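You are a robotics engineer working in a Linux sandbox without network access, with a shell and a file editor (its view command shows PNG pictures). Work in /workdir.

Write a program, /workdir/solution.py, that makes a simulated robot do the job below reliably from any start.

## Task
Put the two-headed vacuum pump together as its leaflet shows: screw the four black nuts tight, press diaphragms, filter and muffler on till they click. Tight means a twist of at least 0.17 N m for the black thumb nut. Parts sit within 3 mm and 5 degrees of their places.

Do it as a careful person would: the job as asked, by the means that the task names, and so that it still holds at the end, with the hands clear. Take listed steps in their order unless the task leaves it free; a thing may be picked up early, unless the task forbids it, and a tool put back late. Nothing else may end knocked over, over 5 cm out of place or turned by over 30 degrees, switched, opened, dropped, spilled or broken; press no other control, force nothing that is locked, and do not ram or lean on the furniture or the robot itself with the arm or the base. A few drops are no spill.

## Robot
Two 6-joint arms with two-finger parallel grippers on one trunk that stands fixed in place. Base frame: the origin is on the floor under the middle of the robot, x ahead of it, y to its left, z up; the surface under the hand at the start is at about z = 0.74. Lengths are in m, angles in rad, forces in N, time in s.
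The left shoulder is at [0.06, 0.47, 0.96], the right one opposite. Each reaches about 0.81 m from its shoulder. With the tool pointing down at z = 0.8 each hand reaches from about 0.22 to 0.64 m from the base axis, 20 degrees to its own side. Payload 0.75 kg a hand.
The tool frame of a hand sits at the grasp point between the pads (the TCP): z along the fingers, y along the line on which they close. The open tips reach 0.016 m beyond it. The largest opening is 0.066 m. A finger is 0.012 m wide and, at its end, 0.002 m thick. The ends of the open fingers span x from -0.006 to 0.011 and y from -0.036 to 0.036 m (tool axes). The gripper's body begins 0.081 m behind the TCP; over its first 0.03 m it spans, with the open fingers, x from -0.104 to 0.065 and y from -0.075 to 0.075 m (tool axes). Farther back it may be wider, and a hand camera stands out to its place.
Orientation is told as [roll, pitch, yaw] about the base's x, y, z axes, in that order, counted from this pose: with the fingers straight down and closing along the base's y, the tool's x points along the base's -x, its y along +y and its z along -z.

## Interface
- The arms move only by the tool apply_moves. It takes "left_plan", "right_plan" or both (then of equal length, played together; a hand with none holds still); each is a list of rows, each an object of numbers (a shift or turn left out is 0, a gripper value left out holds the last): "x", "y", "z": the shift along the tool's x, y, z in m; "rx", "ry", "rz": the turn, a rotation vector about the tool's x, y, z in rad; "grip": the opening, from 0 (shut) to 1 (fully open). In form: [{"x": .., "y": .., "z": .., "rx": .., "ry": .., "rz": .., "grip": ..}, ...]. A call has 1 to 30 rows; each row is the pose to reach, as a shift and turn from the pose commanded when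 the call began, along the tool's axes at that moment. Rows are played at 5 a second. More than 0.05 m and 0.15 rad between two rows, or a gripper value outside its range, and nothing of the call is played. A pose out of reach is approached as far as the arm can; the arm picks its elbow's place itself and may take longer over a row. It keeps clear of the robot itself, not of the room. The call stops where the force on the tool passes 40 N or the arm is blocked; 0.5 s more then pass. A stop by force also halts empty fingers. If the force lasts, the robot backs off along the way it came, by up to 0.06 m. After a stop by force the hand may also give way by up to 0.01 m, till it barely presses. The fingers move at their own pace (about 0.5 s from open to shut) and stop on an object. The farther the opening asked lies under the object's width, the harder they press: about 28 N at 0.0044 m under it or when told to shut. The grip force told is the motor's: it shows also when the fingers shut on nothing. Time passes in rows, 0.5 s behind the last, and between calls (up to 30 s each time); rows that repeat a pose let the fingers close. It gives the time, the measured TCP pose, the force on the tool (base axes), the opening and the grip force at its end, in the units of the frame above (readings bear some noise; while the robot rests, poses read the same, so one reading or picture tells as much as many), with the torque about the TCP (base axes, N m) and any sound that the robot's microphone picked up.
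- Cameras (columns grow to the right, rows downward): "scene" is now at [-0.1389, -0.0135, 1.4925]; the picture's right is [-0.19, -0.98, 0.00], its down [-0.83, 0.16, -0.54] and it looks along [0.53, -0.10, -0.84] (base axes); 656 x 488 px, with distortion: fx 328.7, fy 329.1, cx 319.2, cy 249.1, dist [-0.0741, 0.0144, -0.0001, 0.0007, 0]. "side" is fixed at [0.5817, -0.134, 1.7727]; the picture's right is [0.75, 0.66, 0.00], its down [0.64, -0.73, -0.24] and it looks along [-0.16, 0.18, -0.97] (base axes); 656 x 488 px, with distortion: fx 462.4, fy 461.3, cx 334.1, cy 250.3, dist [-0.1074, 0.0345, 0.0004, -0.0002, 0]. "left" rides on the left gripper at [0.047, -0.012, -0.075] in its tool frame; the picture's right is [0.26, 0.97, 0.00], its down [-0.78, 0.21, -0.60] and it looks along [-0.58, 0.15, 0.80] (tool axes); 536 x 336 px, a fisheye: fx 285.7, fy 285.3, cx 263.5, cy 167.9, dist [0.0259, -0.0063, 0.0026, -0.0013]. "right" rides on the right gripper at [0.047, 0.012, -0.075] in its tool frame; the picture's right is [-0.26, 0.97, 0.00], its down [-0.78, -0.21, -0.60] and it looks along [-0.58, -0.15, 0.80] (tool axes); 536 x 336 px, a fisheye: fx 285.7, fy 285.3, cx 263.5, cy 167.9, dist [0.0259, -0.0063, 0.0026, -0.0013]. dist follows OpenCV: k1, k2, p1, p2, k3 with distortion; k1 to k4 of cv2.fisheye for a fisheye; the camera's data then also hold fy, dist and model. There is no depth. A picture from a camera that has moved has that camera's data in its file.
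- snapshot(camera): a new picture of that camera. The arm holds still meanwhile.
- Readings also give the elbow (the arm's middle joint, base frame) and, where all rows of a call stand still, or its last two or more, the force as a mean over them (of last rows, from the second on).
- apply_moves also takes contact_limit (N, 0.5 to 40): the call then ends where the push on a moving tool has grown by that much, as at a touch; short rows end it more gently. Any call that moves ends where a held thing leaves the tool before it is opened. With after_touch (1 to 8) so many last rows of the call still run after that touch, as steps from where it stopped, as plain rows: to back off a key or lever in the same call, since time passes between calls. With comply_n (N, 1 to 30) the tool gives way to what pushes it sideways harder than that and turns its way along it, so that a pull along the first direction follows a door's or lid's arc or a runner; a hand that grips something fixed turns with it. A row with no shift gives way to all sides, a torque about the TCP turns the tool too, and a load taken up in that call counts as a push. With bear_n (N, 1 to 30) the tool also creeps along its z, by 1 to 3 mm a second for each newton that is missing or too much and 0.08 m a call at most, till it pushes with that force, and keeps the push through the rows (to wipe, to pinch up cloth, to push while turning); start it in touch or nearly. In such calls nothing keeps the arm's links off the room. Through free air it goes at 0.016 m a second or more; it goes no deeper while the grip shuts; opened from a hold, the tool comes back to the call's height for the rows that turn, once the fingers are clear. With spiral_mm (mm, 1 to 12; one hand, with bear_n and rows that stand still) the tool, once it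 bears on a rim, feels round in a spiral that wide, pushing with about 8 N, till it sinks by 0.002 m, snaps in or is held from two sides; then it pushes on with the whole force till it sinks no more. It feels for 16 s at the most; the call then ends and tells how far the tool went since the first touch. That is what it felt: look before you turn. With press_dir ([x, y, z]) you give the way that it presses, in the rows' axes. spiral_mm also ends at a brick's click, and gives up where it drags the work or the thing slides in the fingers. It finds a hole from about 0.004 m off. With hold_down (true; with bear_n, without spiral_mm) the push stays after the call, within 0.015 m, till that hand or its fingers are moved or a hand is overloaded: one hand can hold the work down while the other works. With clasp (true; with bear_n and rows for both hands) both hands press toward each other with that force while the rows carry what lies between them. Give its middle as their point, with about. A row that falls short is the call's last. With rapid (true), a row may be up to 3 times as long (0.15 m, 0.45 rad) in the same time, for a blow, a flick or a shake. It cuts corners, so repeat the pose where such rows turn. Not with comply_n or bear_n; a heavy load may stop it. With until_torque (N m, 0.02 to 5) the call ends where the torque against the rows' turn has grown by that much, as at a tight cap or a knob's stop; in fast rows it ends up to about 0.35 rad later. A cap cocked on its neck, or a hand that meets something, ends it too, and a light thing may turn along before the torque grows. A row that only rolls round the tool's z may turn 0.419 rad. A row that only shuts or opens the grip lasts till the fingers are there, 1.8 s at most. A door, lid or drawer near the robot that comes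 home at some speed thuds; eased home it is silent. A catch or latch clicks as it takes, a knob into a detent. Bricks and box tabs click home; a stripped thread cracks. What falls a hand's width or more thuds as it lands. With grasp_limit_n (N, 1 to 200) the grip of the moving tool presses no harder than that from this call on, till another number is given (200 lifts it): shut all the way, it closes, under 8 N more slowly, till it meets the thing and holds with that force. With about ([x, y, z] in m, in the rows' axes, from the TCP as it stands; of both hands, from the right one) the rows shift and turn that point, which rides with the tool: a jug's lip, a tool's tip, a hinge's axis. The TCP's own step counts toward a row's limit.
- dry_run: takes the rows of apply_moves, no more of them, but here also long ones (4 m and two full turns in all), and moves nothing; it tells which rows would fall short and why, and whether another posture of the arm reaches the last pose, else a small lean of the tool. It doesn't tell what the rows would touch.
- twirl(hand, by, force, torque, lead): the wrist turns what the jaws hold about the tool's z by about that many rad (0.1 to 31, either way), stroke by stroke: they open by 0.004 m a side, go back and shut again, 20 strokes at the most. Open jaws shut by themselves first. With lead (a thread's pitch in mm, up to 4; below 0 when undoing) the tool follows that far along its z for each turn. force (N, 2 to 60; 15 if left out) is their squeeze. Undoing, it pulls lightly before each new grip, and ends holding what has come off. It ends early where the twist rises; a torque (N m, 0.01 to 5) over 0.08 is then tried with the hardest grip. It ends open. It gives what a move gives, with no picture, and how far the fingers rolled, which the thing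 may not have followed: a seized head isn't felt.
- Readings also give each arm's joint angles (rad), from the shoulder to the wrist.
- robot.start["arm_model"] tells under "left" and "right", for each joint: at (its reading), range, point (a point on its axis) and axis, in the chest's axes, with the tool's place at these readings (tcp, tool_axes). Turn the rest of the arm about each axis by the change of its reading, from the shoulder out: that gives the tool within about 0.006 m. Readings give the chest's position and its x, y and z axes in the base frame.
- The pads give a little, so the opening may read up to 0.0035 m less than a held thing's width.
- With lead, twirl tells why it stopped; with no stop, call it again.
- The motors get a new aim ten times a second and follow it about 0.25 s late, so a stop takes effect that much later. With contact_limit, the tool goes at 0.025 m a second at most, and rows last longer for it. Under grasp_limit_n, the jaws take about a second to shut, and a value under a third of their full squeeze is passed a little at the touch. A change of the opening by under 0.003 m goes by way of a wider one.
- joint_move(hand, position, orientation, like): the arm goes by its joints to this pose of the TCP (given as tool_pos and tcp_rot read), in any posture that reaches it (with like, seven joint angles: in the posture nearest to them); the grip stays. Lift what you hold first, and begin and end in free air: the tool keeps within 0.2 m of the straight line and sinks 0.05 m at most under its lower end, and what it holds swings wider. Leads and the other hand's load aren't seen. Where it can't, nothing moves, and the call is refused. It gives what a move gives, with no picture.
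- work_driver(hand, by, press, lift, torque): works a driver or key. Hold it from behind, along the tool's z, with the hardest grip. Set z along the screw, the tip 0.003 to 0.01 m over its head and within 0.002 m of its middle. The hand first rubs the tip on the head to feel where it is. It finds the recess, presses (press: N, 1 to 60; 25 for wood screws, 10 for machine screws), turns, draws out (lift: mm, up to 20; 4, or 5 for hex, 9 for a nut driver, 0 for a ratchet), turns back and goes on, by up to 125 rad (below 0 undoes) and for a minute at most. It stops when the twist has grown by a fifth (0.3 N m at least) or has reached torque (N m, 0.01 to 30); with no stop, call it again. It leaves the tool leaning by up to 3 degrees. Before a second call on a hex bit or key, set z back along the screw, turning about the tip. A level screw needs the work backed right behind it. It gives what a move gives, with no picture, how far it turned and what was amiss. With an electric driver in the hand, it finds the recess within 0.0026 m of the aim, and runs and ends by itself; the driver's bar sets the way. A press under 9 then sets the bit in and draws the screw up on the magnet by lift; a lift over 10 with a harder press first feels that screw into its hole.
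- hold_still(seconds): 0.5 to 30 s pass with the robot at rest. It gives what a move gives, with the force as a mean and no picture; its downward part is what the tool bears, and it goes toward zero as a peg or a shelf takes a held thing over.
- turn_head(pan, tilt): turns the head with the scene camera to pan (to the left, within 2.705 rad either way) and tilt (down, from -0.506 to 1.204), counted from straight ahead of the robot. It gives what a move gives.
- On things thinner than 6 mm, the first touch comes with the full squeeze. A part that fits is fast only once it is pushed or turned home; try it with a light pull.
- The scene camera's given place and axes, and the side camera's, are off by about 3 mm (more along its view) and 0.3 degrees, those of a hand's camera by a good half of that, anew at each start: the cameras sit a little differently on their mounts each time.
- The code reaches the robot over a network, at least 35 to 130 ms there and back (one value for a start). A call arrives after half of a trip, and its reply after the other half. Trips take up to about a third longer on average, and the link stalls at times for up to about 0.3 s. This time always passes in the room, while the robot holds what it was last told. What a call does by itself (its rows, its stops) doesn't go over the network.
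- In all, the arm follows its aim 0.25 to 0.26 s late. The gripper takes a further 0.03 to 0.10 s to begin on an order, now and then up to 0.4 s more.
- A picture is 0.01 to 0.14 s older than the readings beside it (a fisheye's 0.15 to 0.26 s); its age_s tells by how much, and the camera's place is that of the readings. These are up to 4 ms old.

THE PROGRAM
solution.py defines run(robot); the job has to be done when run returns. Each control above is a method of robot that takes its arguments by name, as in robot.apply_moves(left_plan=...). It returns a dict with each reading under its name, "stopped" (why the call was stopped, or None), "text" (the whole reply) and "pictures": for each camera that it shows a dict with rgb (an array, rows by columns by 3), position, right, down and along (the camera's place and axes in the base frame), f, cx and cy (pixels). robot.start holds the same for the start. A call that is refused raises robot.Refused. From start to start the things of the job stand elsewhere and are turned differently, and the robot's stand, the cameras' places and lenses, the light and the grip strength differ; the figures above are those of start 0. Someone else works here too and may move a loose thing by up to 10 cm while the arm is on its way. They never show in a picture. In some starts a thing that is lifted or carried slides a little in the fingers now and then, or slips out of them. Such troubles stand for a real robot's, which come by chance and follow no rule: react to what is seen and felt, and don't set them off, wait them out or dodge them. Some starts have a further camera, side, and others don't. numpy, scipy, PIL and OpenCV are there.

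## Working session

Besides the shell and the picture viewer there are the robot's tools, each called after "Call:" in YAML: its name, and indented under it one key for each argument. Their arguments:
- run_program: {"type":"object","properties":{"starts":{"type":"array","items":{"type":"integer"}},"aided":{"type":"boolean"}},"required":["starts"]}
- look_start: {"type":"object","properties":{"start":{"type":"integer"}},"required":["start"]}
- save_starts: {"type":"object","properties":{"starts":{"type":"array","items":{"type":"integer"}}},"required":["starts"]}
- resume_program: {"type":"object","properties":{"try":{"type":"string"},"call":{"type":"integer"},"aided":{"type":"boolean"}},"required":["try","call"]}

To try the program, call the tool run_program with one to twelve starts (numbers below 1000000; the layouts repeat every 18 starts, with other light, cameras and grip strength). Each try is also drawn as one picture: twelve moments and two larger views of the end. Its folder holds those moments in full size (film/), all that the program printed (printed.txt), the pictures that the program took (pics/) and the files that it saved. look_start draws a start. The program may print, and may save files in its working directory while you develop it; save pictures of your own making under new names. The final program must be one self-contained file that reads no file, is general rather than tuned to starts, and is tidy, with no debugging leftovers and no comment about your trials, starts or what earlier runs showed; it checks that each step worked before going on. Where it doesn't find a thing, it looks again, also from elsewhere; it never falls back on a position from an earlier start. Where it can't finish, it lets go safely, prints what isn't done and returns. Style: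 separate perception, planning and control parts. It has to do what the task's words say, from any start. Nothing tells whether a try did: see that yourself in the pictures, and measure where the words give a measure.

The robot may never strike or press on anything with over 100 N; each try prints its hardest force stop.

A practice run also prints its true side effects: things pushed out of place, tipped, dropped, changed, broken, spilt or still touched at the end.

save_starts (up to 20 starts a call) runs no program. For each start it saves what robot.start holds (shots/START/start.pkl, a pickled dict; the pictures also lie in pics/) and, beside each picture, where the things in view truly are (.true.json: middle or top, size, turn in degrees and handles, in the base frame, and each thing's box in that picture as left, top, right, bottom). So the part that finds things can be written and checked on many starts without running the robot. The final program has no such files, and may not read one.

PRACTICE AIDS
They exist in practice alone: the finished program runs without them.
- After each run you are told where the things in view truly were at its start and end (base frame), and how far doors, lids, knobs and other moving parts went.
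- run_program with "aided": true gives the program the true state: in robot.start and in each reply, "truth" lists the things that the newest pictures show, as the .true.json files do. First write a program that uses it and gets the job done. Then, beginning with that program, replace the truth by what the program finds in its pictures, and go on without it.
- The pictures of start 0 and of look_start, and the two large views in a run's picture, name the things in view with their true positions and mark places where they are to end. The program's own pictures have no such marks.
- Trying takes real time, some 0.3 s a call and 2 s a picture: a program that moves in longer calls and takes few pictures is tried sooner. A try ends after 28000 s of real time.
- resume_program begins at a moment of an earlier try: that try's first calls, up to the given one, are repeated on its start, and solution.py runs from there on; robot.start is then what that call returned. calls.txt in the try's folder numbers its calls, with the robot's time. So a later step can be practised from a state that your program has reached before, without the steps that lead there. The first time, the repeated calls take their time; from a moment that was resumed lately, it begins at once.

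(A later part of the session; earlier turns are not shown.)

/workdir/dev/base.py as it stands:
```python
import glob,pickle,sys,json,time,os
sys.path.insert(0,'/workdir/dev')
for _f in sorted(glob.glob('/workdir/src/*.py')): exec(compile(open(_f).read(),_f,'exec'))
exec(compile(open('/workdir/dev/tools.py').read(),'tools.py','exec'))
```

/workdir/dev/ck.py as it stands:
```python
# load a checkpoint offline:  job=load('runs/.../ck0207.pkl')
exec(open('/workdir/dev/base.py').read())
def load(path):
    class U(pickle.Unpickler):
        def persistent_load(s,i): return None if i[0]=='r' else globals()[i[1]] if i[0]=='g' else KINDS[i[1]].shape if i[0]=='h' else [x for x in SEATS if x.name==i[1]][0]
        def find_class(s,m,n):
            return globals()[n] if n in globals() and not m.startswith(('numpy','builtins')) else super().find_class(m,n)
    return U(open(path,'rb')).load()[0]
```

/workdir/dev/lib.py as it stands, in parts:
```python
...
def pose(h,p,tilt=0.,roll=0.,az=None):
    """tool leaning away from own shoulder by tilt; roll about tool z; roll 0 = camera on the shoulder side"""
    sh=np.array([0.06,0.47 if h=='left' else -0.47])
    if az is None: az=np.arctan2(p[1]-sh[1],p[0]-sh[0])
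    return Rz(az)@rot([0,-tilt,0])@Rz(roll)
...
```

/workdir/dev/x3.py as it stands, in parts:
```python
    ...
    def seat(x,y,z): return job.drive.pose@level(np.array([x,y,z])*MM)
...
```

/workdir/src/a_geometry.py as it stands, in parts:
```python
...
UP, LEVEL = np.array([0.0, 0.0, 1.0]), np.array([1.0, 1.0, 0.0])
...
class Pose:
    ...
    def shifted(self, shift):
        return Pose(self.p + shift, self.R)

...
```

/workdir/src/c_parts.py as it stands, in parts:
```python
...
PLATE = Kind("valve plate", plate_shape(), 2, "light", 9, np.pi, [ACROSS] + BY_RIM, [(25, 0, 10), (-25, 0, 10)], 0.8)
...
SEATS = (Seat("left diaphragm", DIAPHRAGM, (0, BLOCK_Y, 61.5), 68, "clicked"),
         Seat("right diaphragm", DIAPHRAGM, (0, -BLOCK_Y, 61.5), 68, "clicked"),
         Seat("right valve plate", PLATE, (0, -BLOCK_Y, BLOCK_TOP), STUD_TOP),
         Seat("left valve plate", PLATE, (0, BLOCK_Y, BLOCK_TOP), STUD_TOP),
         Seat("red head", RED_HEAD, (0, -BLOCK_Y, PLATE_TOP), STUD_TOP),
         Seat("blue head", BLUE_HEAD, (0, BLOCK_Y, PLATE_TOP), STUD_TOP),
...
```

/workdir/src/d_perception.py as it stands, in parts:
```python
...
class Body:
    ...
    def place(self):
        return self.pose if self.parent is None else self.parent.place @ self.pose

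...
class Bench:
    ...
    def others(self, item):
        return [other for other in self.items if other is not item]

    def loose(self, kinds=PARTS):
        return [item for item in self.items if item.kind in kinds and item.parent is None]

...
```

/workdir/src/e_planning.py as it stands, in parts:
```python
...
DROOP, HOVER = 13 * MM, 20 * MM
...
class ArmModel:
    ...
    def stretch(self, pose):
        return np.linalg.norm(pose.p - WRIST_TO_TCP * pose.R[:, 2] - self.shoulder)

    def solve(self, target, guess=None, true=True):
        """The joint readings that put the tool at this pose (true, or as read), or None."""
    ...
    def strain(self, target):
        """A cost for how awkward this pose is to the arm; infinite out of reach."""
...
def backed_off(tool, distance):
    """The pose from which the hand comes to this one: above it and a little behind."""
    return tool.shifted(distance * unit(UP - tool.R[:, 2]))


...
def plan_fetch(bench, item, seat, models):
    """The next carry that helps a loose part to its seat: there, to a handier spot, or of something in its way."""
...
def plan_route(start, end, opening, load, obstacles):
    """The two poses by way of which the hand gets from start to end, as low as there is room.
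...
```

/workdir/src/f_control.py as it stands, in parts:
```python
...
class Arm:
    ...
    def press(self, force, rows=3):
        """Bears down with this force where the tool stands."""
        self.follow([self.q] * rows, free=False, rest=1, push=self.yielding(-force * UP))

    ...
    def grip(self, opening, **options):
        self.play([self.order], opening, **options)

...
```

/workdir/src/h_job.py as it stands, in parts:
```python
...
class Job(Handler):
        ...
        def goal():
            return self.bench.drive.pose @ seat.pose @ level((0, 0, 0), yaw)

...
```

Call:
run_program:
  starts: [27,34,35,28]
  aided: true

```text
start 27: the program ran to its end; ended at 962 s after 645 calls; force stops 3, the hardest at 40 N; side effects: none; picture: runs/024_start27/film.png
truly, at the start (base frame, m): valve plate middle [0.55, 0.146, 0.745], turned -85.0 degrees; blue pump head middle [0.52, -0.281, 0.752], turned -88.0 degrees; valve plate middle [0.522, -0.195, 0.745], turned -78.0 degrees; red pump head middle [0.46, 0.231, 0.752], turned -86.0 degrees; link pipe middle [0.394, -0.022, 0.753], turned -69.0 degrees; pump diaphragm middle [0.646, 0.119, 0.747], turned -116.0 degrees; black thumb nut middle [0.437, 0.089, 0.747], turned -89.0 degrees; black thumb nut middle [0.351, 0.084, 0.747], turned -104.0 degrees; pump diaphragm middle [0.649, -0.104, 0.747], turned -76.0 degrees; black thumb nut middle [0.417, -0.122, 0.747], turned -86.0 degrees; black thumb nut middle [0.409, -0.197, 0.747], turned -86.0 degrees; inlet filter middle [0.63, -0.18, 0.76], turned -75.0 degrees; exhaust muffler middle [0.684, 0.235, 0.755], turned -110.0 degrees; pump drive middle [0.54, -0.025, 0.79], turned -90.0 degrees
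truly, at the end (base frame, m): valve plate middle [0.537, 0.051, 0.811], turned -90.0 degrees; blue pump head middle [0.535, 0.051, 0.828], turned -90.0 degrees; valve plate middle [0.535, -0.088, 0.811], turned -91.0 degrees; red pump head middle [0.533, -0.089, 0.828], turned -90.0 degrees; link pipe middle [0.534, -0.019, 0.841], turned -91.0 degrees; pump diaphragm middle [0.536, 0.051, 0.808], turned -156.0 degrees; black thumb nut middle [0.576, 0.05, 0.841], turned -129.0 degrees; black thumb nut middle [0.496, 0.052, 0.841], turned -103.0 degrees; pump diaphragm middle [0.534, -0.089, 0.808], turned -62.0 degrees; black thumb nut middle [0.494, -0.088, 0.841], turned -83.0 degrees; black thumb nut middle [0.574, -0.09, 0.835], turned -92.0 degrees; inlet filter middle [0.535, 0.067, 0.851], turned -28.0 degrees; exhaust muffler middle [0.533, -0.105, 0.847], turned 169.0 degrees; ejector silencer middle [0.43, -0.575, 0.754], turned -90.0 degrees; cup stem middle [0.56, -0.445, 0.769], turned 90.0 degrees; cup stem middle [0.56, -0.485, 0.769], turned 90.0 degrees
filt146:0.8 | grip  at [-0.3 86.  91.3  0.2 -0.3 47.8] TRUE [-2. 86. 91.] yaw 63 tilt 0 h40
== CHECKPOINT 591 t883.8 cpu103 wall1105 secure inlet filter
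== CHECKPOINT 591 t883.8 cpu104 wall1107 exhaust muffler: exhaust muffler from [692. 242.] L cost 10 tilt 24 hold 0 to [370.   0. 740.]
 look v0595 t891.1 l B0.75 jump [ 0.1  0.1 -0.3  0.   0.   0. ] 
 look v0597 t892.6 l B0.75 jump [ 0.  -0.  -0.4  0.   0.   0. ] 
 look v0602 t896.8 l B0.75 jump [ 0.1 -0.  -0.5  0.   0.  -0. ] 
 look v0607 t901.2 l B0.75 jump [0. 0. 0. 0. 0. 0.] muff58:0.8 | grip [11.6 -0.3 30.2] at [143.4 254.9  15.8   0.1  -0.1   9.1] TRUE [145. 255.  15.] yaw -19 tilt 0 h31
 look v0611 t909.5 l B0.76 jump [-0.1 -0.   0.1 -0.  -0.  -0. ] muff59:0.8 | grip [11.6 -0.2 30.2] at [-174.4   13.2   16.3    0.    -0.2  -59.7] TRUE [-174.   11.   15.] yaw -88 tilt 0 h31
    press c613 0.0 [-173.6   11.3    1.6] F [-10.  13.   4.]
 look v0616 t915.2 l B0.55 jump [-0.1 -0.1 -0.4 -0.1 -0.  -0. ] driv137:0.5
== CHECKPOINT 616 t915.2 cpu108 wall1137 exhaust muffler: exhaust muffler from [372.  -2.] R cost 1 tilt 8 hold 0 to [ 545. -100.  830.]
 look v0620 t927.9 r B0.66 jump [-0.6  0.6  0.7  0.1 -0.   0.1] driv191:0.6
 look v0622 t929.6 r B0.63 jump [-0.3  0.3  0.2  0.   0.   0.1] driv113:0.6
 look v0625 t931.9 r B0.54 jump [ 0.1  0.2  0.2  0.   0.1 -0. ] driv91:0.5
 look v0628 t934.3 r B0.58 jump [-0.1 -0.   0.1  0.  -0.  -0. ] driv69:0.5 muff48:0.8 | grip [ 5.  -0.1 29. ] at [-175.5    8.5   14.4   -0.2    0.3  -59.9] TRUE [-173.    9.   14.] yaw -88 tilt 0 h31
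 look v0632 t940.0 r B0.80 jump [ 0.5 -1.4  0.5 -0.1  0.2  0.1] head179:0.7 muff50:0.7 | grip [ 5.  -0.2 29. ] at [  2.3 -86.3 121.8   0.1   0.2 -72. ] TRUE [  3. -84. 120.] yaw -100 tilt 0 h31
 look v0634 t941.9 r B0.82 jump [ 0.4  0.7 -0.4  0.2 -0.2 -0. ] muff49:0.6 | grip [ 5.  -0.4 28.8] at [  0.8 -84.1 104.1   0.3   0.3 -72.1] TRUE [  1. -83. 103.] yaw -100 tilt 0 h31
    settle c637 True [ -0.5 -86.  105.9] F [-3. -3. -6.]
    press c639 3 [  1.6 -84.7 100.9] F [ 6.  3. 11.]
   ! call 640 t=954.3 None ['heard: snap']
    feel_round c640 0.0015 [ -1.5 -87.7  92. ] F [-14. -12.  -1.]
    press c641 1.5 [ -1.4 -87.7  92. ] F [4. 2. 4.]
 look v0644 t958.0 r B0.78 jump [ 0.1 -0.4 -0.6  0.1 -0.1  0.1] head144:0.6 muff88:0.7 | grip  at [  0.3 -86.8  90.8   0.    0.1 -72.1] TRUE [ -0. -86.  91.] yaw -100 tilt 0 h31
== CHECKPOINT 644 t958.0 cpu110 wall1181 secure exhaust muffler
The pump is put together.
END calls 645 t 962.1 cpu 109.765560725

start 34: the program ran to its end; ended at 636 s after 404 calls; force stops 0; side effects: none; picture: runs/024_start34/film.png
truly, at the start (base frame, m): valve plate middle [0.561, 0.151, 0.745], turned -87.0 degrees; blue pump head middle [0.547, -0.283, 0.752], turned -91.0 degrees; valve plate middle [0.525, -0.181, 0.745], turned -97.0 degrees; red pump head middle [0.472, 0.253, 0.752], turned -91.0 degrees; link pipe middle [0.431, -0.029, 0.753], turned -67.0 degrees; pump diaphragm middle [0.636, 0.07, 0.747], turned -79.0 degrees; black thumb nut middle [0.476, 0.143, 0.747], turned -100.0 degrees; black thumb nut middle [0.358, 0.088, 0.747], turned -121.0 degrees; pump diaphragm middle [0.666, -0.2, 0.747], turned -90.0 degrees; black thumb nut middle [0.358, -0.062, 0.747], turned -88.0 degrees; black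 thumb nut middle [0.413, -0.153, 0.747], turned -120.0 degrees; inlet filter middle [0.633, -0.31, 0.76], turned -64.0 degrees; exhaust muffler middle [0.613, 0.261, 0.755], turned -82.0 degrees; pump drive middle [0.54, -0.025, 0.79], turned -90.0 degrees
truly, at the end (base frame, m): valve plate middle [0.54, 0.045, 0.811], turned -90.0 degrees; blue pump head middle [0.539, 0.045, 0.828], turned -90.0 degrees; valve plate middle [0.54, -0.095, 0.811], turned -90.0 degrees; red pump head middle [0.539, -0.096, 0.828], turned -90.0 degrees; link pipe middle [0.431, -0.029, 0.753], turned -67.0 degrees; pump diaphragm middle [0.54, -0.095, 0.808], turned -75.0 degrees; black thumb nut middle [0.58, 0.045, 0.841], turned -68.0 degrees; black thumb nut middle [0.5, 0.045, 0.841], turned -78.0 degrees; pump diaphragm middle [0.54, 0.045, 0.808], turned -81.0 degrees; black thumb nut middle [0.358, -0.062, 0.747], turned -88.0 degrees; black thumb nut middle [0.58, -0.095, 0.835], turned -119.0 degrees; inlet filter middle [0.633, -0.31, 0.76], turned -64.0 degrees; exhaust muffler middle [0.613, 0.261, 0.755], turned -82.0 degrees; ejector silencer middle [0.43, -0.575, 0.754], turned -90.0 degrees; cup stem middle [0.56, -0.445, 0.769], turned 90.0 degrees; cup stem middle [0.56, -0.485, 0.769], turned 90.0 degrees
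 miss [-0.   0.1  2. ] over -260.0 z89.9
 look v0379 t583.7 r B0.75 jump [-0.   0.1  0.1  0.1 -0.  -0. ] nut41:0.6 | grip  at [ 40.3 -70.3  88.7   0.1   0.1 120. ] TRUE [ 40. -70.  89.] yaw -117 tilt 0 h15
  stroke c380 g22 w23.4 sq4.6 twist 0.14 miss [0.  0.2 1.8] over -170.0 z88.7
  stroke c381 g22 w23.4 sq3.6 twist 0.14 miss [0.1 0.1 1.5] over -79.0 z88.7
  stroke c382 g22 w23.6 sq8.5 twist 0.21 miss [ 1.2 -0.3  1.9] over -1.0 z88.7
  stroke c383 g22 w23.0 sq6.5 twist 0.26 miss [ 1.5 -0.4  3.4] over 11.0 z88.7
  stroke c384 g22 w23.0 sq6.7 twist 0.27 miss [ 1.4 -0.3  3.6] over 12.0 z88.7
 look v0385 t605.8 r B0.73 jump [-0.1  0.1 -0.1  0.  -0.1 -0.2] nut40:0.7 plat50:0.6 | grip  at [ 40.3 -70.3  88.1   0.1   0.1 120. ] TRUE [ 40. -70.  88.] yaw -28 tilt 0 h15
  stroke c386 g22 w23.1 sq6.9 twist 0.21 miss [ 1.4 -0.3  3.4] over 14.0 z88.1
   ! call 387 t=614.4 stopped in row 17 (right hand): the held thing left the tool; the commanded pose is now the measured one ['stopped in row 17 (right hand): the held thing left the tool; the commanded pose is now the measured one']
far right nut: the hand was stopped in turning a nut; trying again.
 look v0390 t617.9 r B0.95 jump [-0.  -0.2  0.  -0.1 -0.  -0.1] nut58:1.0 | grip  at [ 40.3 -70.3  87.5   0.1   0.1 120. ] TRUE [ 40. -70.  88.] yaw -29 tilt 0 h15
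== CHECKPOINT 390 t617.9 cpu65 wall739 screw far right nut
far right nut: there is no room to turn the far right nut; trying again.
 look v0393 t621.5 r B0.91 jump [-0.   0.2  0.1  0.1  0.   0. ] nut32:0.9 | grip  at [ 40.3 -70.3  87.3   0.1   0.1 120. ] TRUE [ 40. -70.  88.] yaw -29 tilt 0 h15
== CHECKPOINT 393 t621.5 cpu66 wall744 screw far right nut
far right nut: there is no room to turn the far right nut; trying again.
 look v0396 t625.2 r B0.75 jump [-0. -0.  0. -0.  0. -0.]  | grip  at [ 40.3 -70.3  87.3   0.1   0.1 120. ] TRUE [ 40. -70.  88.] yaw -29 tilt 0 h15
== CHECKPOINT 396 t625.2 cpu68 wall748 screw far right nut
far right nut: there is no room to turn the far right nut; trying again.
 look v0399 t628.8 r B0.75 jump [-0. -0. -0. -0.  0. -0.]  | grip  at [ 40.3 -70.3  87.3   0.1   0.1 120. ] TRUE [ 40. -70.  88.] yaw -29 tilt 0 h15
Stopped: the far right nut could not be made fast.
 look v0402 t631.4 r B0.75 jump [ 0.  0.  0. -0. -0.  0.]  | grip  at [ 40.3 -70.3  87.3   0.1   0.1 120. ] TRUE [ 40. -70.  88.] yaw -29 tilt 0 h15
Not done: far right nut, near right nut, link pipe, inlet filter, exhaust muffler.
END calls 404 t 635.7 cpu 68.765185538

start 35: the program ran to its end; ended at 1043 s after 684 calls; force stops 0; side effects: none; picture: runs/024_start35/film.png
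truly, at the start (base frame, m): valve plate middle [0.578, 0.137, 0.745], turned -93.0 degrees; blue pump head middle [0.479, -0.288, 0.752], turned -104.0 degrees; valve plate middle [0.541, -0.185, 0.745], turned -99.0 degrees; red pump head middle [0.566, 0.234, 0.752], turned -111.0 degrees; link pipe middle [0.439, -0.014, 0.753], turned -86.0 degrees; pump diaphragm middle [0.674, 0.103, 0.747], turned -85.0 degrees; black thumb nut middle [0.486, 0.118, 0.747], turned -77.0 degrees; black thumb nut middle [0.342, 0.101, 0.747], turned -64.0 degrees; pump diaphragm middle [0.658, -0.18, 0.747], turned -76.0 degrees; black thumb nut middle [0.382, -0.138, 0.747], turned -76.0 degrees; black thumb nut middle [0.384, -0.053, 0.747], turned -63.0 degrees; inlet filter middle [0.583, -0.325, 0.76], turned -114.0 degrees; exhaust muffler middle [0.667, 0.173, 0.755], turned -77.0 degrees; pump drive middle [0.54, -0.025, 0.79], turned -90.0 degrees
truly, at the end (base frame, m): valve plate middle [0.541, 0.045, 0.811], turned -90.0 degrees; blue pump head middle [0.539, 0.044, 0.828], turned -90.0 degrees; valve plate middle [0.54, -0.095, 0.811], turned 90.0 degrees; red pump head middle [0.539, -0.095, 0.828], turned -90.0 degrees; link pipe middle [0.539, -0.026, 0.841], turned -90.0 degrees; pump diaphragm middle [0.54, 0.045, 0.808], turned -120.0 degrees; black thumb nut middle [0.58, 0.045, 0.841], turned -42.0 degrees; black thumb nut middle [0.5, 0.045, 0.841], turned -18.0 degrees; pump diaphragm middle [0.54, -0.095, 0.808], turned -33.0 degrees; black thumb nut middle [0.58, -0.095, 0.835], turned -82.0 degrees; black thumb nut middle [0.5, -0.095, 0.841], turned -80.0 degrees; inlet filter middle [0.539, 0.06, 0.851], turned -120.0 degrees; exhaust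 muffler middle [0.54, -0.111, 0.847], turned -92.0 degrees; cup stem middle [0.56, -0.445, 0.769], turned 90.0 degrees; ejector silencer middle [0.43, -0.575, 0.754], turned -90.0 degrees; cup stem middle [0.56, -0.485, 0.769], turned 90.0 degrees
6 r B0.68 jump [-0.2 -0.  -0.   0.  -0.   0. ] driv124:0.7
 look v0646 t970.2 r B0.62 jump [-0.1  0.1  0.1  0.1 -0.1 -0.1] driv155:0.7 plat64:0.5 muff56:0.8 | grip [ 8.2  0.  29.9] at [-165.2   21.    15.5   -0.2    0.1   -0.3] TRUE [-163.   21.   15.] yaw 11 tilt 0 h31
 look v0650 t976.2 r B0.85 jump [ 0.4 -0.4 -0.2  0.   0.1 -0. ] muff54:0.7 | grip [ 8.3 -0.1 30. ] at [  0.9 -87.8 120.6  -0.1   0.3 -12.1] TRUE [  1. -87. 120.] yaw -1 tilt 0 h31
 look v0652 t978.3 r B0.88 jump [ 0.   0.   0.2  0.  -0.   0. ] muff53:0.7 | grip [ 8.2 -0.2 29.8] at [  0.7 -85.2 106.8   0.1   0.2 -12. ] TRUE [  1. -84. 105.] yaw -1 tilt 0 h31
    settle c654 True [  0.1 -85.9 103.5] F [19. 14. -2.]
    press c656 3 [  0.5 -85.7 101.5] F [ 8.  7. -0.]
    feel_round c657 0.0015 [  0.8 -86.3 103.5] F [15. 11.  2.]
    feel_round c658 0.003 [ -0.9 -85.9 103. ] F [16. 11.  0.]
    press c659 0 [ -0.6 -85.7 102.2] F [14. 10. -3.]
 look v0661 t999.2 r B0.91 jump [-0.1 -0.1 -0.3  0.1 -0.1  0. ] muff59:0.6 | grip [ 8.3 -0.1 29.7] at [ -1.1 -86.4 106.2  -0.    0.3 -11.9] TRUE [ -1. -85. 105.] yaw -1 tilt 0 h31
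 look v0663 t1001.0 r B0.91 jump [ 0.1  0.   0.1 -0.  -0.1 -0. ] muff58:0.6 | grip [ 8.3 -0.1 29.7] at [ -0.5 -85.7 104.2  -0.1   0.3 -11.8] TRUE [  0. -85. 103.] yaw -1 tilt 0 h31
    settle c663 True [ -0.5 -85.7 104.2] F [-18. -15.  -1.]
    press c665 3 [  0.8 -84.9 101.9] F [12. 10.  0.]
    feel_round c666 0.0015 [  0.2 -86.7 103.1] F [ 6.  4. -1.]
    feel_round c667 0.003 [ -0.9 -87.2 103.3] F [12.  8. -0.]
    press c668 0 [ -0.5 -86.5 103.5] F [11.  7. -2.]
 look v0670 t1019.7 r B0.92 jump [-0.1 -0.1  0.1 -0.1 -0.  -0. ] muff59:0.7 | grip [ 8.6  0.1 29.8] at [ -1.4 -88.1 107.7  -0.9   3.6 -12. ] TRUE [ -1. -87. 107.] yaw -1 tilt 0 h31
 look v0672 t1021.8 r B0.89 jump [ 0.1 -0.  -0.   0.1  0.1 -0. ] muff62:0.7 | grip [ 8.6  0.1 30. ] at [  0.9 -85.3 105.4  -0.1   0.1 -11.9] TRUE [  1. -85. 104.] yaw -1 tilt 4 h32
    settle c675 False [  1.1 -85.5 105.1] F [ 0. -0.  2.]
    press c677 3 [  2.3 -84.4 101.5] F [12. 11. 13.]
    feel_round c678 0.0015 [ -1.2 -87.2  92.9] F [2. 1. 1.]
   ! call 679 t=1035.4 None ['heard: snap']
    press c680 1.5 [ -0.9 -86.8  91.7] F [12.  9. -3.]
 look v0683 t1039.3 r B0.82 jump [-0.  -0.   0.  -0.1 -0.  -0. ] muff88:0.7 | grip  at [  0.1 -86.6  90.    0.2   0.1 -12. ] TRUE [  0. -86.  91.] yaw -2 tilt 0 h31
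== CHECKPOINT 683 t1039.3 cpu124 wall1294 secure exhaust muffler
The pump is put together.
END calls 684 t 1043.2 cpu 123.525195616

start 28: the program ran to its end; ended at 842 s after 545 calls; force stops 3, the hardest at 40 N; side effects: none; picture: runs/024_start28/film.png
truly, at the start (base frame, m): valve plate middle [0.55, 0.144, 0.745], turned -88.0 degrees; blue pump head middle [0.58, -0.322, 0.752], turned -121.0 degrees; valve plate middle [0.525, -0.192, 0.745], turned -87.0 degrees; red pump head middle [0.531, 0.235, 0.752], turned -79.0 degrees; link pipe middle [0.434, -0.031, 0.753], turned -68.0 degrees; pump diaphragm middle [0.655, 0.157, 0.747], turned -98.0 degrees; black thumb nut middle [0.377, 0.088, 0.747], turned -95.0 degrees; black thumb nut middle [0.308, 0.01, 0.747], turned -52.0 degrees; pump diaphragm middle [0.648, -0.097, 0.747], turned -96.0 degrees; black thumb nut middle [0.364, -0.028, 0.747], turned -112.0 degrees; black thumb nut middle [0.411, -0.232, 0.747], turned -106.0 degrees; inlet filter middle [0.735, -0.266, 0.76], turned -95.0 degrees; exhaust muffler middle [0.632, 0.268, 0.755], turned -82.0 degrees; pump drive middle [0.54, -0.025, 0.79], turned -90.0 degrees
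truly, at the end (base frame, m): valve plate middle [0.528, 0.049, 0.811], turned -88.0 degrees; blue pump head middle [0.527, 0.049, 0.828], turned -88.0 degrees; valve plate middle [0.534, -0.09, 0.811], turned -88.0 degrees; red pump head middle [0.533, -0.091, 0.828], turned -87.0 degrees; link pipe middle [0.53, -0.021, 0.841], turned 93.0 degrees; pump diaphragm middle [0.528, 0.05, 0.808], turned -141.0 degrees; black thumb nut middle [0.568, 0.051, 0.841], turned -133.0 degrees; black thumb nut middle [0.494, -0.092, 0.841], turned -71.0 degrees; pump diaphragm middle [0.534, -0.09, 0.808], turned -84.0 degrees; black thumb nut middle [0.488, 0.048, 0.841], turned -105.0 degrees; black thumb nut middle [0.574, -0.089, 0.835], turned -78.0 degrees; inlet filter middle [0.527, 0.065, 0.851], turned -49.0 degrees; exhaust muffler middle [0.534, -0.107, 0.847], turned -138.0 degrees; ejector silencer middle [0.43, -0.575, 0.754], turned -90.0 degrees; cup stem middle [0.56, -0.445, 0.769], turned 90.0 degrees; cup stem middle [0.56, -0.485, 0.769], turned 90.0 degrees
7 r B0.81 jump [ 0.1  0.4  0.6 -0.1 -0.1  0.1] pipe120:0.7 filt150:0.9 | grip  at [  -0.1   86.    90.8    0.5    0.1 -144. ] TRUE [-1. 85. 91.] yaw 39 tilt 0 h40
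== CHECKPOINT 494 t768.7 cpu105 wall988 secure inlet filter
== CHECKPOINT 494 t768.7 cpu108 wall991 exhaust muffler: exhaust muffler from [636. 270.] L cost 8 tilt 12 hold 0 to [340.   0. 740.]
 look v0497 t780.3 l B0.75 jump [ 0.  -0.1 -0.7  0.  -0.  -0. ] 
 look v0499 t781.8 l B0.75 jump [ 0.1 -0.  -0.7  0.  -0.  -0. ] 
 look v0502 t784.2 l B0.75 jump [-0.1  0.1 -0.6  0.   0.  -0. ] 
 look v0506 t787.8 l B0.75 jump [0. 0. 0. 0. 0. 0.] muff54:0.7 | grip [ 7.5  0.  29.2] at [112.1 283.7  16.8  -0.2  -0.3  19.7] TRUE [111. 283.  17.] yaw 6 tilt 0 h31
 look v0510 t794.3 l B0.63 jump [-0.5  0.  -0.1  0.   0.   0. ] driv99:0.6 muff54:0.8 | grip [ 7.7  0.  28.9] at [-195.5   24.5   15.3   -0.     0.   -26.2] TRUE [-195.   23.   16.] yaw -40 tilt 1 h31
    press c512 0.0 [-194.7   23.4   -0.2] F [-6. 12.  4.]
 look v0515 t800.2 l B0.71 jump [-0.2 -0.3  0.1  0.  -0.1 -0. ] driv160:0.7
== CHECKPOINT 515 t800.2 cpu111 wall1025 exhaust muffler: exhaust muffler from [340.  -2.] R cost 1 tilt 8 hold 0 to [ 538. -103.  830.]
 look v0519 t812.2 r B0.63 jump [-0.2  0.3 -0.3  0.  -0.   0. ] driv105:0.6
 look v0521 t813.8 r B0.54 jump [-0.1  0.1 -0.4  0.   0.  -0. ] driv53:0.4
 look v0524 t816.1 r B0.57 jump [ 0.1 -0.  -0.2 -0.  -0.  -0. ] driv35:0.4
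 look v0528 t819.7 r B0.68 jump [-0.1  0.2  0.2  0.1 -0.1 -0.1] driv101:0.7 plat66:0.7 head40:0.7 muff49:0.8 | grip [ 5.1 -0.  29. ] at [-194.6   22.5   13.     0.1    0.1  -26.2] TRUE [-193.   22.   13.] yaw -40 tilt 0 h31
 look v0532 t825.5 r B0.85 jump [ 0.5 -0.2  0.1  0.   0.  -0.1] muff47:0.7 | grip [ 5.2 -0.  29. ] at [  1.5 -86.4 123.7   0.5  -0.2 -36.1] TRUE [  2. -86. 123.] yaw -50 tilt 1 h31
 look v0534 t827.6 r B0.89 jump [-0.  -0.1  0.3  0.1 -0.   0.1] muff48:0.7 | grip [ 5.2 -0.2 28.9] at [  0.7 -85.8 107.    0.5  -0.2 -36. ] TRUE [  1. -85. 106.] yaw -50 tilt 0 h31
    settle c536 True [  0.1 -85.8 105.6] F [4. 3. 5.]
    press c538 3 [ -1.1 -87.1  94.7] F [6. 4. 6.]
   ! call 539 t=833.6 None ['heard: snap']
    press c540 1.5 [ -0.6 -86.8  91.5] F [ 7.  6. 12.]
 look v0543 t837.6 r B0.84 jump [ 0.   0.   0.1  0.1 -0.  -0. ] muff87:0.6 | grip  at [  0.2 -86.8  90.5  -0.   -0.  -36.1] TRUE [ -0. -87.  91.] yaw -50 tilt 0 h31
== CHECKPOINT 543 t837.6 cpu113 wall1076 secure exhaust muffler
The pump is put together.
END calls 545 t 842.4 cpu 113.060517783
```

```bash
cd /workdir; cat > dev/summ.sh <<'E'
#!/bin/bash
# short story of a run
for r in "$@"; do echo "=== $r"; f=runs/$r/log.txt; [ -f $f ] || f=runs/$r/printed.txt
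grep -E "again|Stopped|Not done|put together|PUSH_ON|SEEK|GONE|NEW|wring|TURNER|While|  ! call|Error|Trace|SLID" $f | grep -v "heard: snap'\]$" | sed -E 's/ jump \[[^]]*\]//; s/; the commanded pose.*//; s/\(the readings.*//' | cut -c1-${W:-190}; done
E
chmod +x dev/summ.sh; dev/summ.sh 024_start27 024_start34 024_start35 024_start28; grep -c "press.* 3 " runs/024*/printed.txt; grep "  stroke" runs/024_start34/printed.txt | cut -c1-100 | tail -12
```

```text
=== 024_start27
 look v0009 t16.0 l B0.89  | NEW pump diaphragm [658.64 -96.96]
   ! call 55 t=79.2 stopped in row 4 (left hand): the force on the tool passed its limit at 40 N 
   ! call 56 t=80.4 stopped in row 4 (left hand): the force on the tool passed its limit at 40 N 
   ! call 57 t=81.8 stopped in row 4 (left hand): the force on the tool passed its limit at 40 N 
  TURNER r width 104 tilt28
  wring g34 sq0.1 [ 0.07  0.02 -0.01  0.02  0.09  0.1 ] over 29.0 -> 29.0 z88.8
  wring g0 sq29.5 [0.21 0.45 0.33 0.26 0.37 0.55] over 29.0 -> 49.0 z88.7
  wring g0 sq30.0 [0.23 0.37 0.31 0.33 0.25 0.53] over 49.0 -> 50.0 z88.6
  wring g0 sq30.2 [0.27 0.23 0.36 0.33 0.24 0.5 ] over 50.0 -> 51.0 z88.6
PUSH_ON link pipe [ 0.   -0.05  0.  ]
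PUSH_ON -> True
PUSH_ON link pipe [0.   0.05 0.  ]
PUSH_ON -> True
The pump is put together.
=== 024_start34
 look v0009 t16.0 r B0.87  | NEW inlet filter [ 634.63 -313.05]
 look v0013 t23.2 r B0.78  | NEW pump diaphragm [638.57  66.98]
right valve plate: the valve plate is no longer where it was; trying again.
   ! call 98 t=161.3 stopped in row 8 (right hand): the held thing left the tool
right valve plate: the valve plate slipped out of the fingers; trying again.
  TURNER r width 96 tilt28
   ! call 387 t=614.4 stopped in row 17 (right hand): the held thing left the tool
far right nut: the hand was stopped in turning a nut; trying again.
far right nut: there is no room to turn the far right nut; trying again.
far right nut: there is no room to turn the far right nut; trying again.
far right nut: there is no room to turn the far right nut; trying again.
Stopped: the far right nut could not be made fast.
Not done: far right nut, near right nut, link pipe, inlet filter, exhaust muffler.
=== 024_start35
 look v0052 t82.8 r B0.89 head181:0.6 diap51:0.7 | NEW black thumb nut [378.86 -52.34] | GONE black thumb nut [379.54 -51.23]
right valve plate: a pose is out of reach; trying again.
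right valve plate: a pose is out of reach; trying again.
right valve plate: a pose is out of reach; trying again.
right valve plate: a pose is out of reach; trying again.
right valve plate: a pose is out of reach; trying again.
  TURNER r width 96 tilt28
  wring g34 sq0.1 [ 0.04 -0.03  0.03  0.03  0.11  0.14] over 18.0 -> 18.0 z90.3
  wring g0 sq32.6 [0.28 0.33 0.37 0.55 0.48 0.33] over 18.0 -> 34.0 z88.2
  wring g0 sq33.4 [0.53 0.39 0.2  0.33 0.54 0.44] over 34.0 -> 40.0 z88.2
  wring g0 sq32.8 [0.52 0.42 0.3  0.3  0.57 0.46] over 40.0 -> 42.0 z88.0
The pump is put together.
=== 024_start28
 look v0009 t16.1 l B0.91  | NEW pump diaphragm [651.39 -94.39]
   ! call 50 t=79.5 stopped in row 4 (left hand): the force on the tool passed its limit at 40 N 
   ! call 51 t=80.7 stopped in row 4 (left hand): the force on the tool passed its limit at 40 N 
   ! call 52 t=82.0 stopped in row 3 (left hand): the force on the tool passed its limit at 40 N 
 look v0254 t353.4 l B0.76 plat74:0.6 nut37:0.8 | grip [ 6.   0.  19.3] at [-152.6  115.5   16.4    0.     0.4    2.1] TRUE [-150.  114.   15.] yaw -7 tilt 0 h16 | NEW black thumb nut [367.8
  TURNER r width 104 tilt28
  wring g34 sq0.0 [0.06 0.01 0.03 0.05 0.06 0.08] over 13.0 -> 13.0 z88.1
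  wring g0 sq23.9 [0.15 0.22 0.27 0.41 0.38 0.33] over 13.0 -> 30.0 z87.8
  wring g0 sq24.1 [0.44 0.31 0.15 0.29 0.22 0.34] over 30.0 -> 32.0 z87.9
  wring g0 sq23.8 [0.42 0.28 0.19 0.31 0.43 0.32] over 32.0 -> 31.0 z88.0
The pump is put together.
runs/024_start27/printed.txt:15
runs/024_start28/printed.txt:14
runs/024_start34/printed.txt:10
runs/024_start35/printed.txt:16
  stroke c372 g22 w23.4 sq3.9 twist 0.21 miss [-0.3 -0.2  1.8] over -709.0 z91.1
  stroke c374 g22 w23.5 sq3.6 twist 0.16 miss [0.2 0.2 3. ] over -620.0 z89.9
  stroke c375 g22 w23.4 sq4.2 twist 0.17 miss [ 0.2 -0.1  2.4] over -529.0 z89.9
  stroke c376 g22 w23.5 sq4.8 twist 0.17 miss [-0.3  0.2  2.2] over -441.0 z89.9
  stroke c377 g22 w23.5 sq4.3 twist 0.23 miss [0.5 0.1 2.6] over -350.0 z89.9
  stroke c378 g22 w23.4 sq3.6 twist 0.16 miss [-0.   0.1  2. ] over -260.0 z89.9
  stroke c380 g22 w23.4 sq4.6 twist 0.14 miss [0.  0.2 1.8] over -170.0 z88.7
  stroke c381 g22 w23.4 sq3.6 twist 0.14 miss [0.1 0.1 1.5] over -79.0 z88.7
  stroke c382 g22 w23.6 sq8.5 twist 0.21 miss [ 1.2 -0.3  1.9] over -1.0 z88.7
  stroke c383 g22 w23.0 sq6.5 twist 0.26 miss [ 1.5 -0.4  3.4] over 11.0 z88.7
  stroke c384 g22 w23.0 sq6.7 twist 0.27 miss [ 1.4 -0.3  3.6] over 12.0 z88.7
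  stroke c386 g22 w23.1 sq6.9 twist 0.21 miss [ 1.4 -0.3  3.4] over 14.0 z88.1
```

```bash
cd /workdir; grep -n "right valve plate" runs/024_start35/printed.txt | cut -c1-190; awk '/CHECKPOINT.*right valve plate/{n++} n==1' runs/024_start35/printed.txt | cut -c1-200 | head -30; echo; awk '/CHECKPOINT.*right valve plate/{n++} n>=1&&n<=3' runs/024_start34/printed.txt | cut -c1-230 | head -50
```

```text
38:== CHECKPOINT 82 t119.0 cpu16 wall129 right valve plate: valve plate from [ 537. -184.] R cost 13 tilt 12 hold 0 to [536. -93. 806.]
39:right valve plate: a pose is out of reach; trying again.
41:== CHECKPOINT 86 t127.5 cpu20 wall139 right valve plate: valve plate from [ 537. -184.] R cost 14 tilt 12 hold 0 to [536. -93. 806.]
46:right valve plate: a pose is out of reach; trying again.
50:== CHECKPOINT 107 t155.8 cpu25 wall172 right valve plate: valve plate from [ 538. -184.] R cost 15 tilt 12 hold 0 to [536. -93. 806.]
55:right valve plate: a pose is out of reach; trying again.
59:== CHECKPOINT 127 t178.6 cpu31 wall199 right valve plate: valve plate from [ 537. -184.] R cost 15 tilt 12 hold 0 to [536. -93. 806.]
64:right valve plate: a pose is out of reach; trying again.
68:== CHECKPOINT 149 t202.9 cpu36 wall228 right valve plate: valve plate from [ 538. -183.] R cost 16 tilt 12 hold 0 to [536. -93. 806.]
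73:right valve plate: a pose is out of reach; trying again.
77:== CHECKPOINT 172 t227.9 cpu41 wall255 right valve plate: valve plate from [ 540. -183.] R cost 19 tilt 8 hold 0 to [ 340. -220.  740.]
85:== CHECKPOINT 195 t260.4 cpu43 wall282 right valve plate: valve plate from [ 341. -220.] R cost 4 tilt 16 hold 0 to [536. -93. 806.]
96:== CHECKPOINT 220 t287.6 cpu45 wall310 secure right valve plate
== CHECKPOINT 82 t119.0 cpu16 wall129 right valve plate: valve plate from [ 537. -184.] R cost 13 tilt 12 hold 0 to [536. -93. 806.]
right valve plate: a pose is out of reach; trying again.
 look v0086 t127.5 r B0.83 jump [-0.1 -0.4  0.1  0.1 -0.   0.1] diap53:0.4

== CHECKPOINT 73 t119.7 cpu28 wall143 right valve plate: valve plate from [ 527. -183.] R cost 18 tilt 8 hold 1 to [ 400. -220.  740.]
 look v0078 t133.6 r B0.86 jump [-0.9 -1.6 -0.5 -0.2  0.1 -0.1] plat184:0.0
right valve plate: the valve plate is no longer where it was; trying again.
 look v0081 t136.3 r B0.91 jump [ 0.1  0.1  0.5  0.1 -0.2  0. ] 
 overlook v0084 [(' drive', 543.0, -27.0), (' plate', 564.0, 149.0), ('p head', 549.0, -287.0), ('p head', 475.0, 252.0), ('k pipe', 433.0, -31.0), ('phragm', 543.0, 42.0), ('uffler', 616.0, 260.0), ('mb nut', 479.0, 142.0), ('mb 
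== CHECKPOINT 84 t140.8 cpu33 wall165 right valve plate: valve plate from [ 592. -177.] R cost 18 tilt 8 hold 1 to [ 415. -240.  740.]
 look v0087 t149.7 r B0.71 jump [ 0.7  0.1  1.8  0.  -0.2 -0.1] driv80:0.7
 look v0089 t151.3 r B0.66 jump [-0.9 -0.7 -1.1 -0.1  0.2  0.1] driv46:0.6
 look v0092 t153.8 r B0.69 jump [ 0.4  0.1  0.   0.1  0.1 -0. ] driv43:0.6
 look v0096 t157.4 r B0.66 jump [-0.  -0.2 -0.7  0.1 -0.   0. ] driv56:0.6 plat176:0.9 | grip [ 5.  18.8 18.8] at [  50.7 -148.8   15.9   -0.1    0.   173.8] TRUE [  52. -146.   17.] yaw -6 tilt 0 h10
   ! call 98 t=161.3 stopped in row 8 (right hand): the held thing left the tool; the commanded pose is now the measured one ['stopped in row 8 (right hand): the held thing left the tool; the commanded pose is now the measured one
right valve plate: the valve plate slipped out of the fingers; trying again.
 look v0101 t164.8 r B0.64 jump [-0.7 -0.4 -0.1 -0.   0.1  0.1] driv81:0.6
 overlook v0105 [(' drive', 543.0, -27.0), (' plate', 564.0, 149.0), ('p head', 549.0, -287.0), ('p head', 475.0, 252.0), ('k pipe', 433.0, -31.0), ('phragm', 543.0, 43.0), ('uffler', 616.0, 260.0), ('mb nut', 479.0, 142.0), ('mb 
== CHECKPOINT 105 t169.1 cpu35 wall192 right valve plate: valve plate from [ 494. -214.] R cost 3 tilt 16 hold 0 to [542. -97. 806.]
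 look v0108 t174.2 r B0.70 jump [-0.6 -0.4  0.  -0.  -0.   0. ] driv101:0.7
 look v0110 t175.9 r B0.60 jump [-0.2 -0.3 -0.2  0.1  0.   0.1] driv78:0.5
 look v0113 t178.3 r B0.58 jump [-0.2 -0.2 -0.1  0.  -0.   0.1] driv50:0.4
 look v0116 t181.9 r B0.70 jump [ 0.1 -0.3  0.1 -0.1 -0.   0. ] driv78:0.7 plat298:0.9 | grip [ 7.6 -0.2 19.6] at [ -49.2 -190.    15.1    0.3    0.6  170.7] TRUE [ -48. -187.   15.] yaw -9 tilt 0 h10
 look v0119 t186.1 r B0.88 jump [ 0.4  0.8  0.6  0.1 -0.2 -0.1] plat298:0.8 | grip [ 7.6 -0.2 19.6] at [ -0.1 -68.4 120.9  -0.1  -0.4 179.7] TRUE [  0. -67. 120.] yaw 0 tilt 0 h11
 look v0121 t188.1 r B0.86 jump [ 0.1  0.3  0.  -0.   0.   0.1] plat298:0.9 | grip [ 7.6 -0.2 19.6] at [  -0.   -69.7  104.4    0.3    0.1 -179.8] TRUE [  0. -69. 104.] yaw 0 tilt 0 h10
    settle c121 True [ -0.  -69.7 104.4] F [6. 5. 5.]
    press c123 3 [ -0.2 -70.8  93.7] F [-0. -0.  3.]
    press c125 1.5 [ -0.8 -71.3  66.2] F [-6. -6.  6.]
 look v0128 t197.2 r B0.93 jump [ 0.3  0.4 -0.1  0.   0.   0. ] plat217:1.0 | grip  at [  -0.2  -70.5   65.8    0.    -0.1 -179.9] TRUE [ -1. -70.  66.] yaw 0 tilt 0 h10
```

```bash
cd /workdir; sed -n 41,50p runs/024_start35/printed.txt | cut -c1-200; cat > dev/t1.py <<'E'
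exec(open('/workdir/dev/ck.py').read())
job=load('/workdir/runs/024_start35/ck0107.pkl')
b=job.bench; seat=SEATS[2]
item=min(b.loose([PLATE]),key=lambda i:i.place.p[1])
plan=plan_fetch(b,item,seat,job.models); m=plan.model
print(plan.cost,plan.goal.p,np.degrees(plan.goal.yaw),np.degrees(item.place.yaw))
t0=item.place@plan.grip; t1=plan.goal.shifted((seat.mouth+HOVER)*UP)@plan.grip
for t in (t0,backed_off(t0,.04),t0.shifted(.015*UP),t1,plan.goal@plan.grip):
    print(t.p,m.stretch(t),m.solve(t),m.strain(t))
arm=job.arms[1]; arm.tool.pose=t0.shifted(.015*UP); item.pose=plan.grip.inv; item.parent=arm.tool
for t in plan_route(arm.tool.pose,t1,.056,item,b.others(item)): print(t.p,m.stretch(t),m.solve(t),m.solve(t,m.solve(t0)))
print(m.limits)
E
python3 dev/t1.py
```

```text
== CHECKPOINT 86 t127.5 cpu20 wall139 right valve plate: valve plate from [ 537. -184.] R cost 14 tilt 12 hold 0 to [536. -93. 806.]
 look v0089 t137.9 r B0.74 jump [-0.9 -0.2 -0.4 -0.1  0.1 -0.1] 
 look v0091 t139.6 r B0.71 jump [ 0.1  0.1  0.5 -0.  -0.1 -0.1] driv154:0.7
 look v0093 t141.0 r B0.70 jump [-0.  -0.1  0.2  0.  -0.  -0.1] driv119:0.7
 look v0098 t146.4 r B0.77 jump [-0.3 -0.  -0.9 -0.1  0.1  0. ] plat301:0.9 | grip [ 5.1 -0.1 18.1] at [   1.9 -162.5   19.5   -0.2    0.   170.8] TRUE [   3. -161.   19.] yaw -9 tilt 0 h11
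right valve plate: a pose is out of reach; trying again.
 look v0102 t149.9 r B0.77 jump [ 0.1  0.1 -0.2  0.   0.   0. ] plat300:0.9 | grip [ 5.3 -0.  18. ] at [   0.3 -159.6   16.2   -0.    -0.4  170.7] TRUE [   1. -158.   16.] yaw -9 tilt 1 h11
    press c104 0.0 [   1.3 -160.5    0.1] F [-3. -1.  4.]
 look v0107 t155.8 r B0.78 jump [ 0.2 -0.1  0.1  0.1 -0.1  0.2] 
== CHECKPOINT 107 t155.8 cpu25 wall172 right valve plate: valve plate from [ 538. -184.] R cost 15 tilt 12 hold 0 to [536. -93. 806.]
15.037412125357083 [ 0.54 -0.09  0.81] 0.12488740179454978 170.72332483288446
[ 0.54 -0.18  0.76] 0.5886303835067725 [ 0.51  1.16  0.64  0.07  1.49 -2.59] 3.1292336289254807
[ 0.54 -0.18  0.8 ] 0.5929760324338557 [ 0.51  1.13  0.57  0.07  1.59 -2.58] inf
[ 0.54 -0.18  0.77] 0.5887053581952647 [ 0.51  1.14  0.64  0.07  1.52 -2.58] 2.5906659389061746
[ 0.54 -0.09  0.88] 0.5872481517047972 [ 0.73  0.96  0.65 -0.2   1.38  0.64] 2.357707653328786
[ 0.54 -0.09  0.83] 0.579058389379651 [ 0.73  0.99  0.76 -0.2   1.23  0.67] 0.5116797196833731
[ 0.56 -0.19  0.88] 0.6223839469415874 None None
[ 0.54 -0.09  0.88] 0.5873251910674787 [ 0.73  0.95  0.65 -0.2   1.39  0.64] [ 0.73  0.95  0.65 -0.2   1.39  0.64]
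[[-3.05  3.05]
 [-1.82  1.22]
 [ 0.03  3.11]
 [-3.05  3.05]
 [-1.83  2.2 ]
 [-3.05  3.05]]
```

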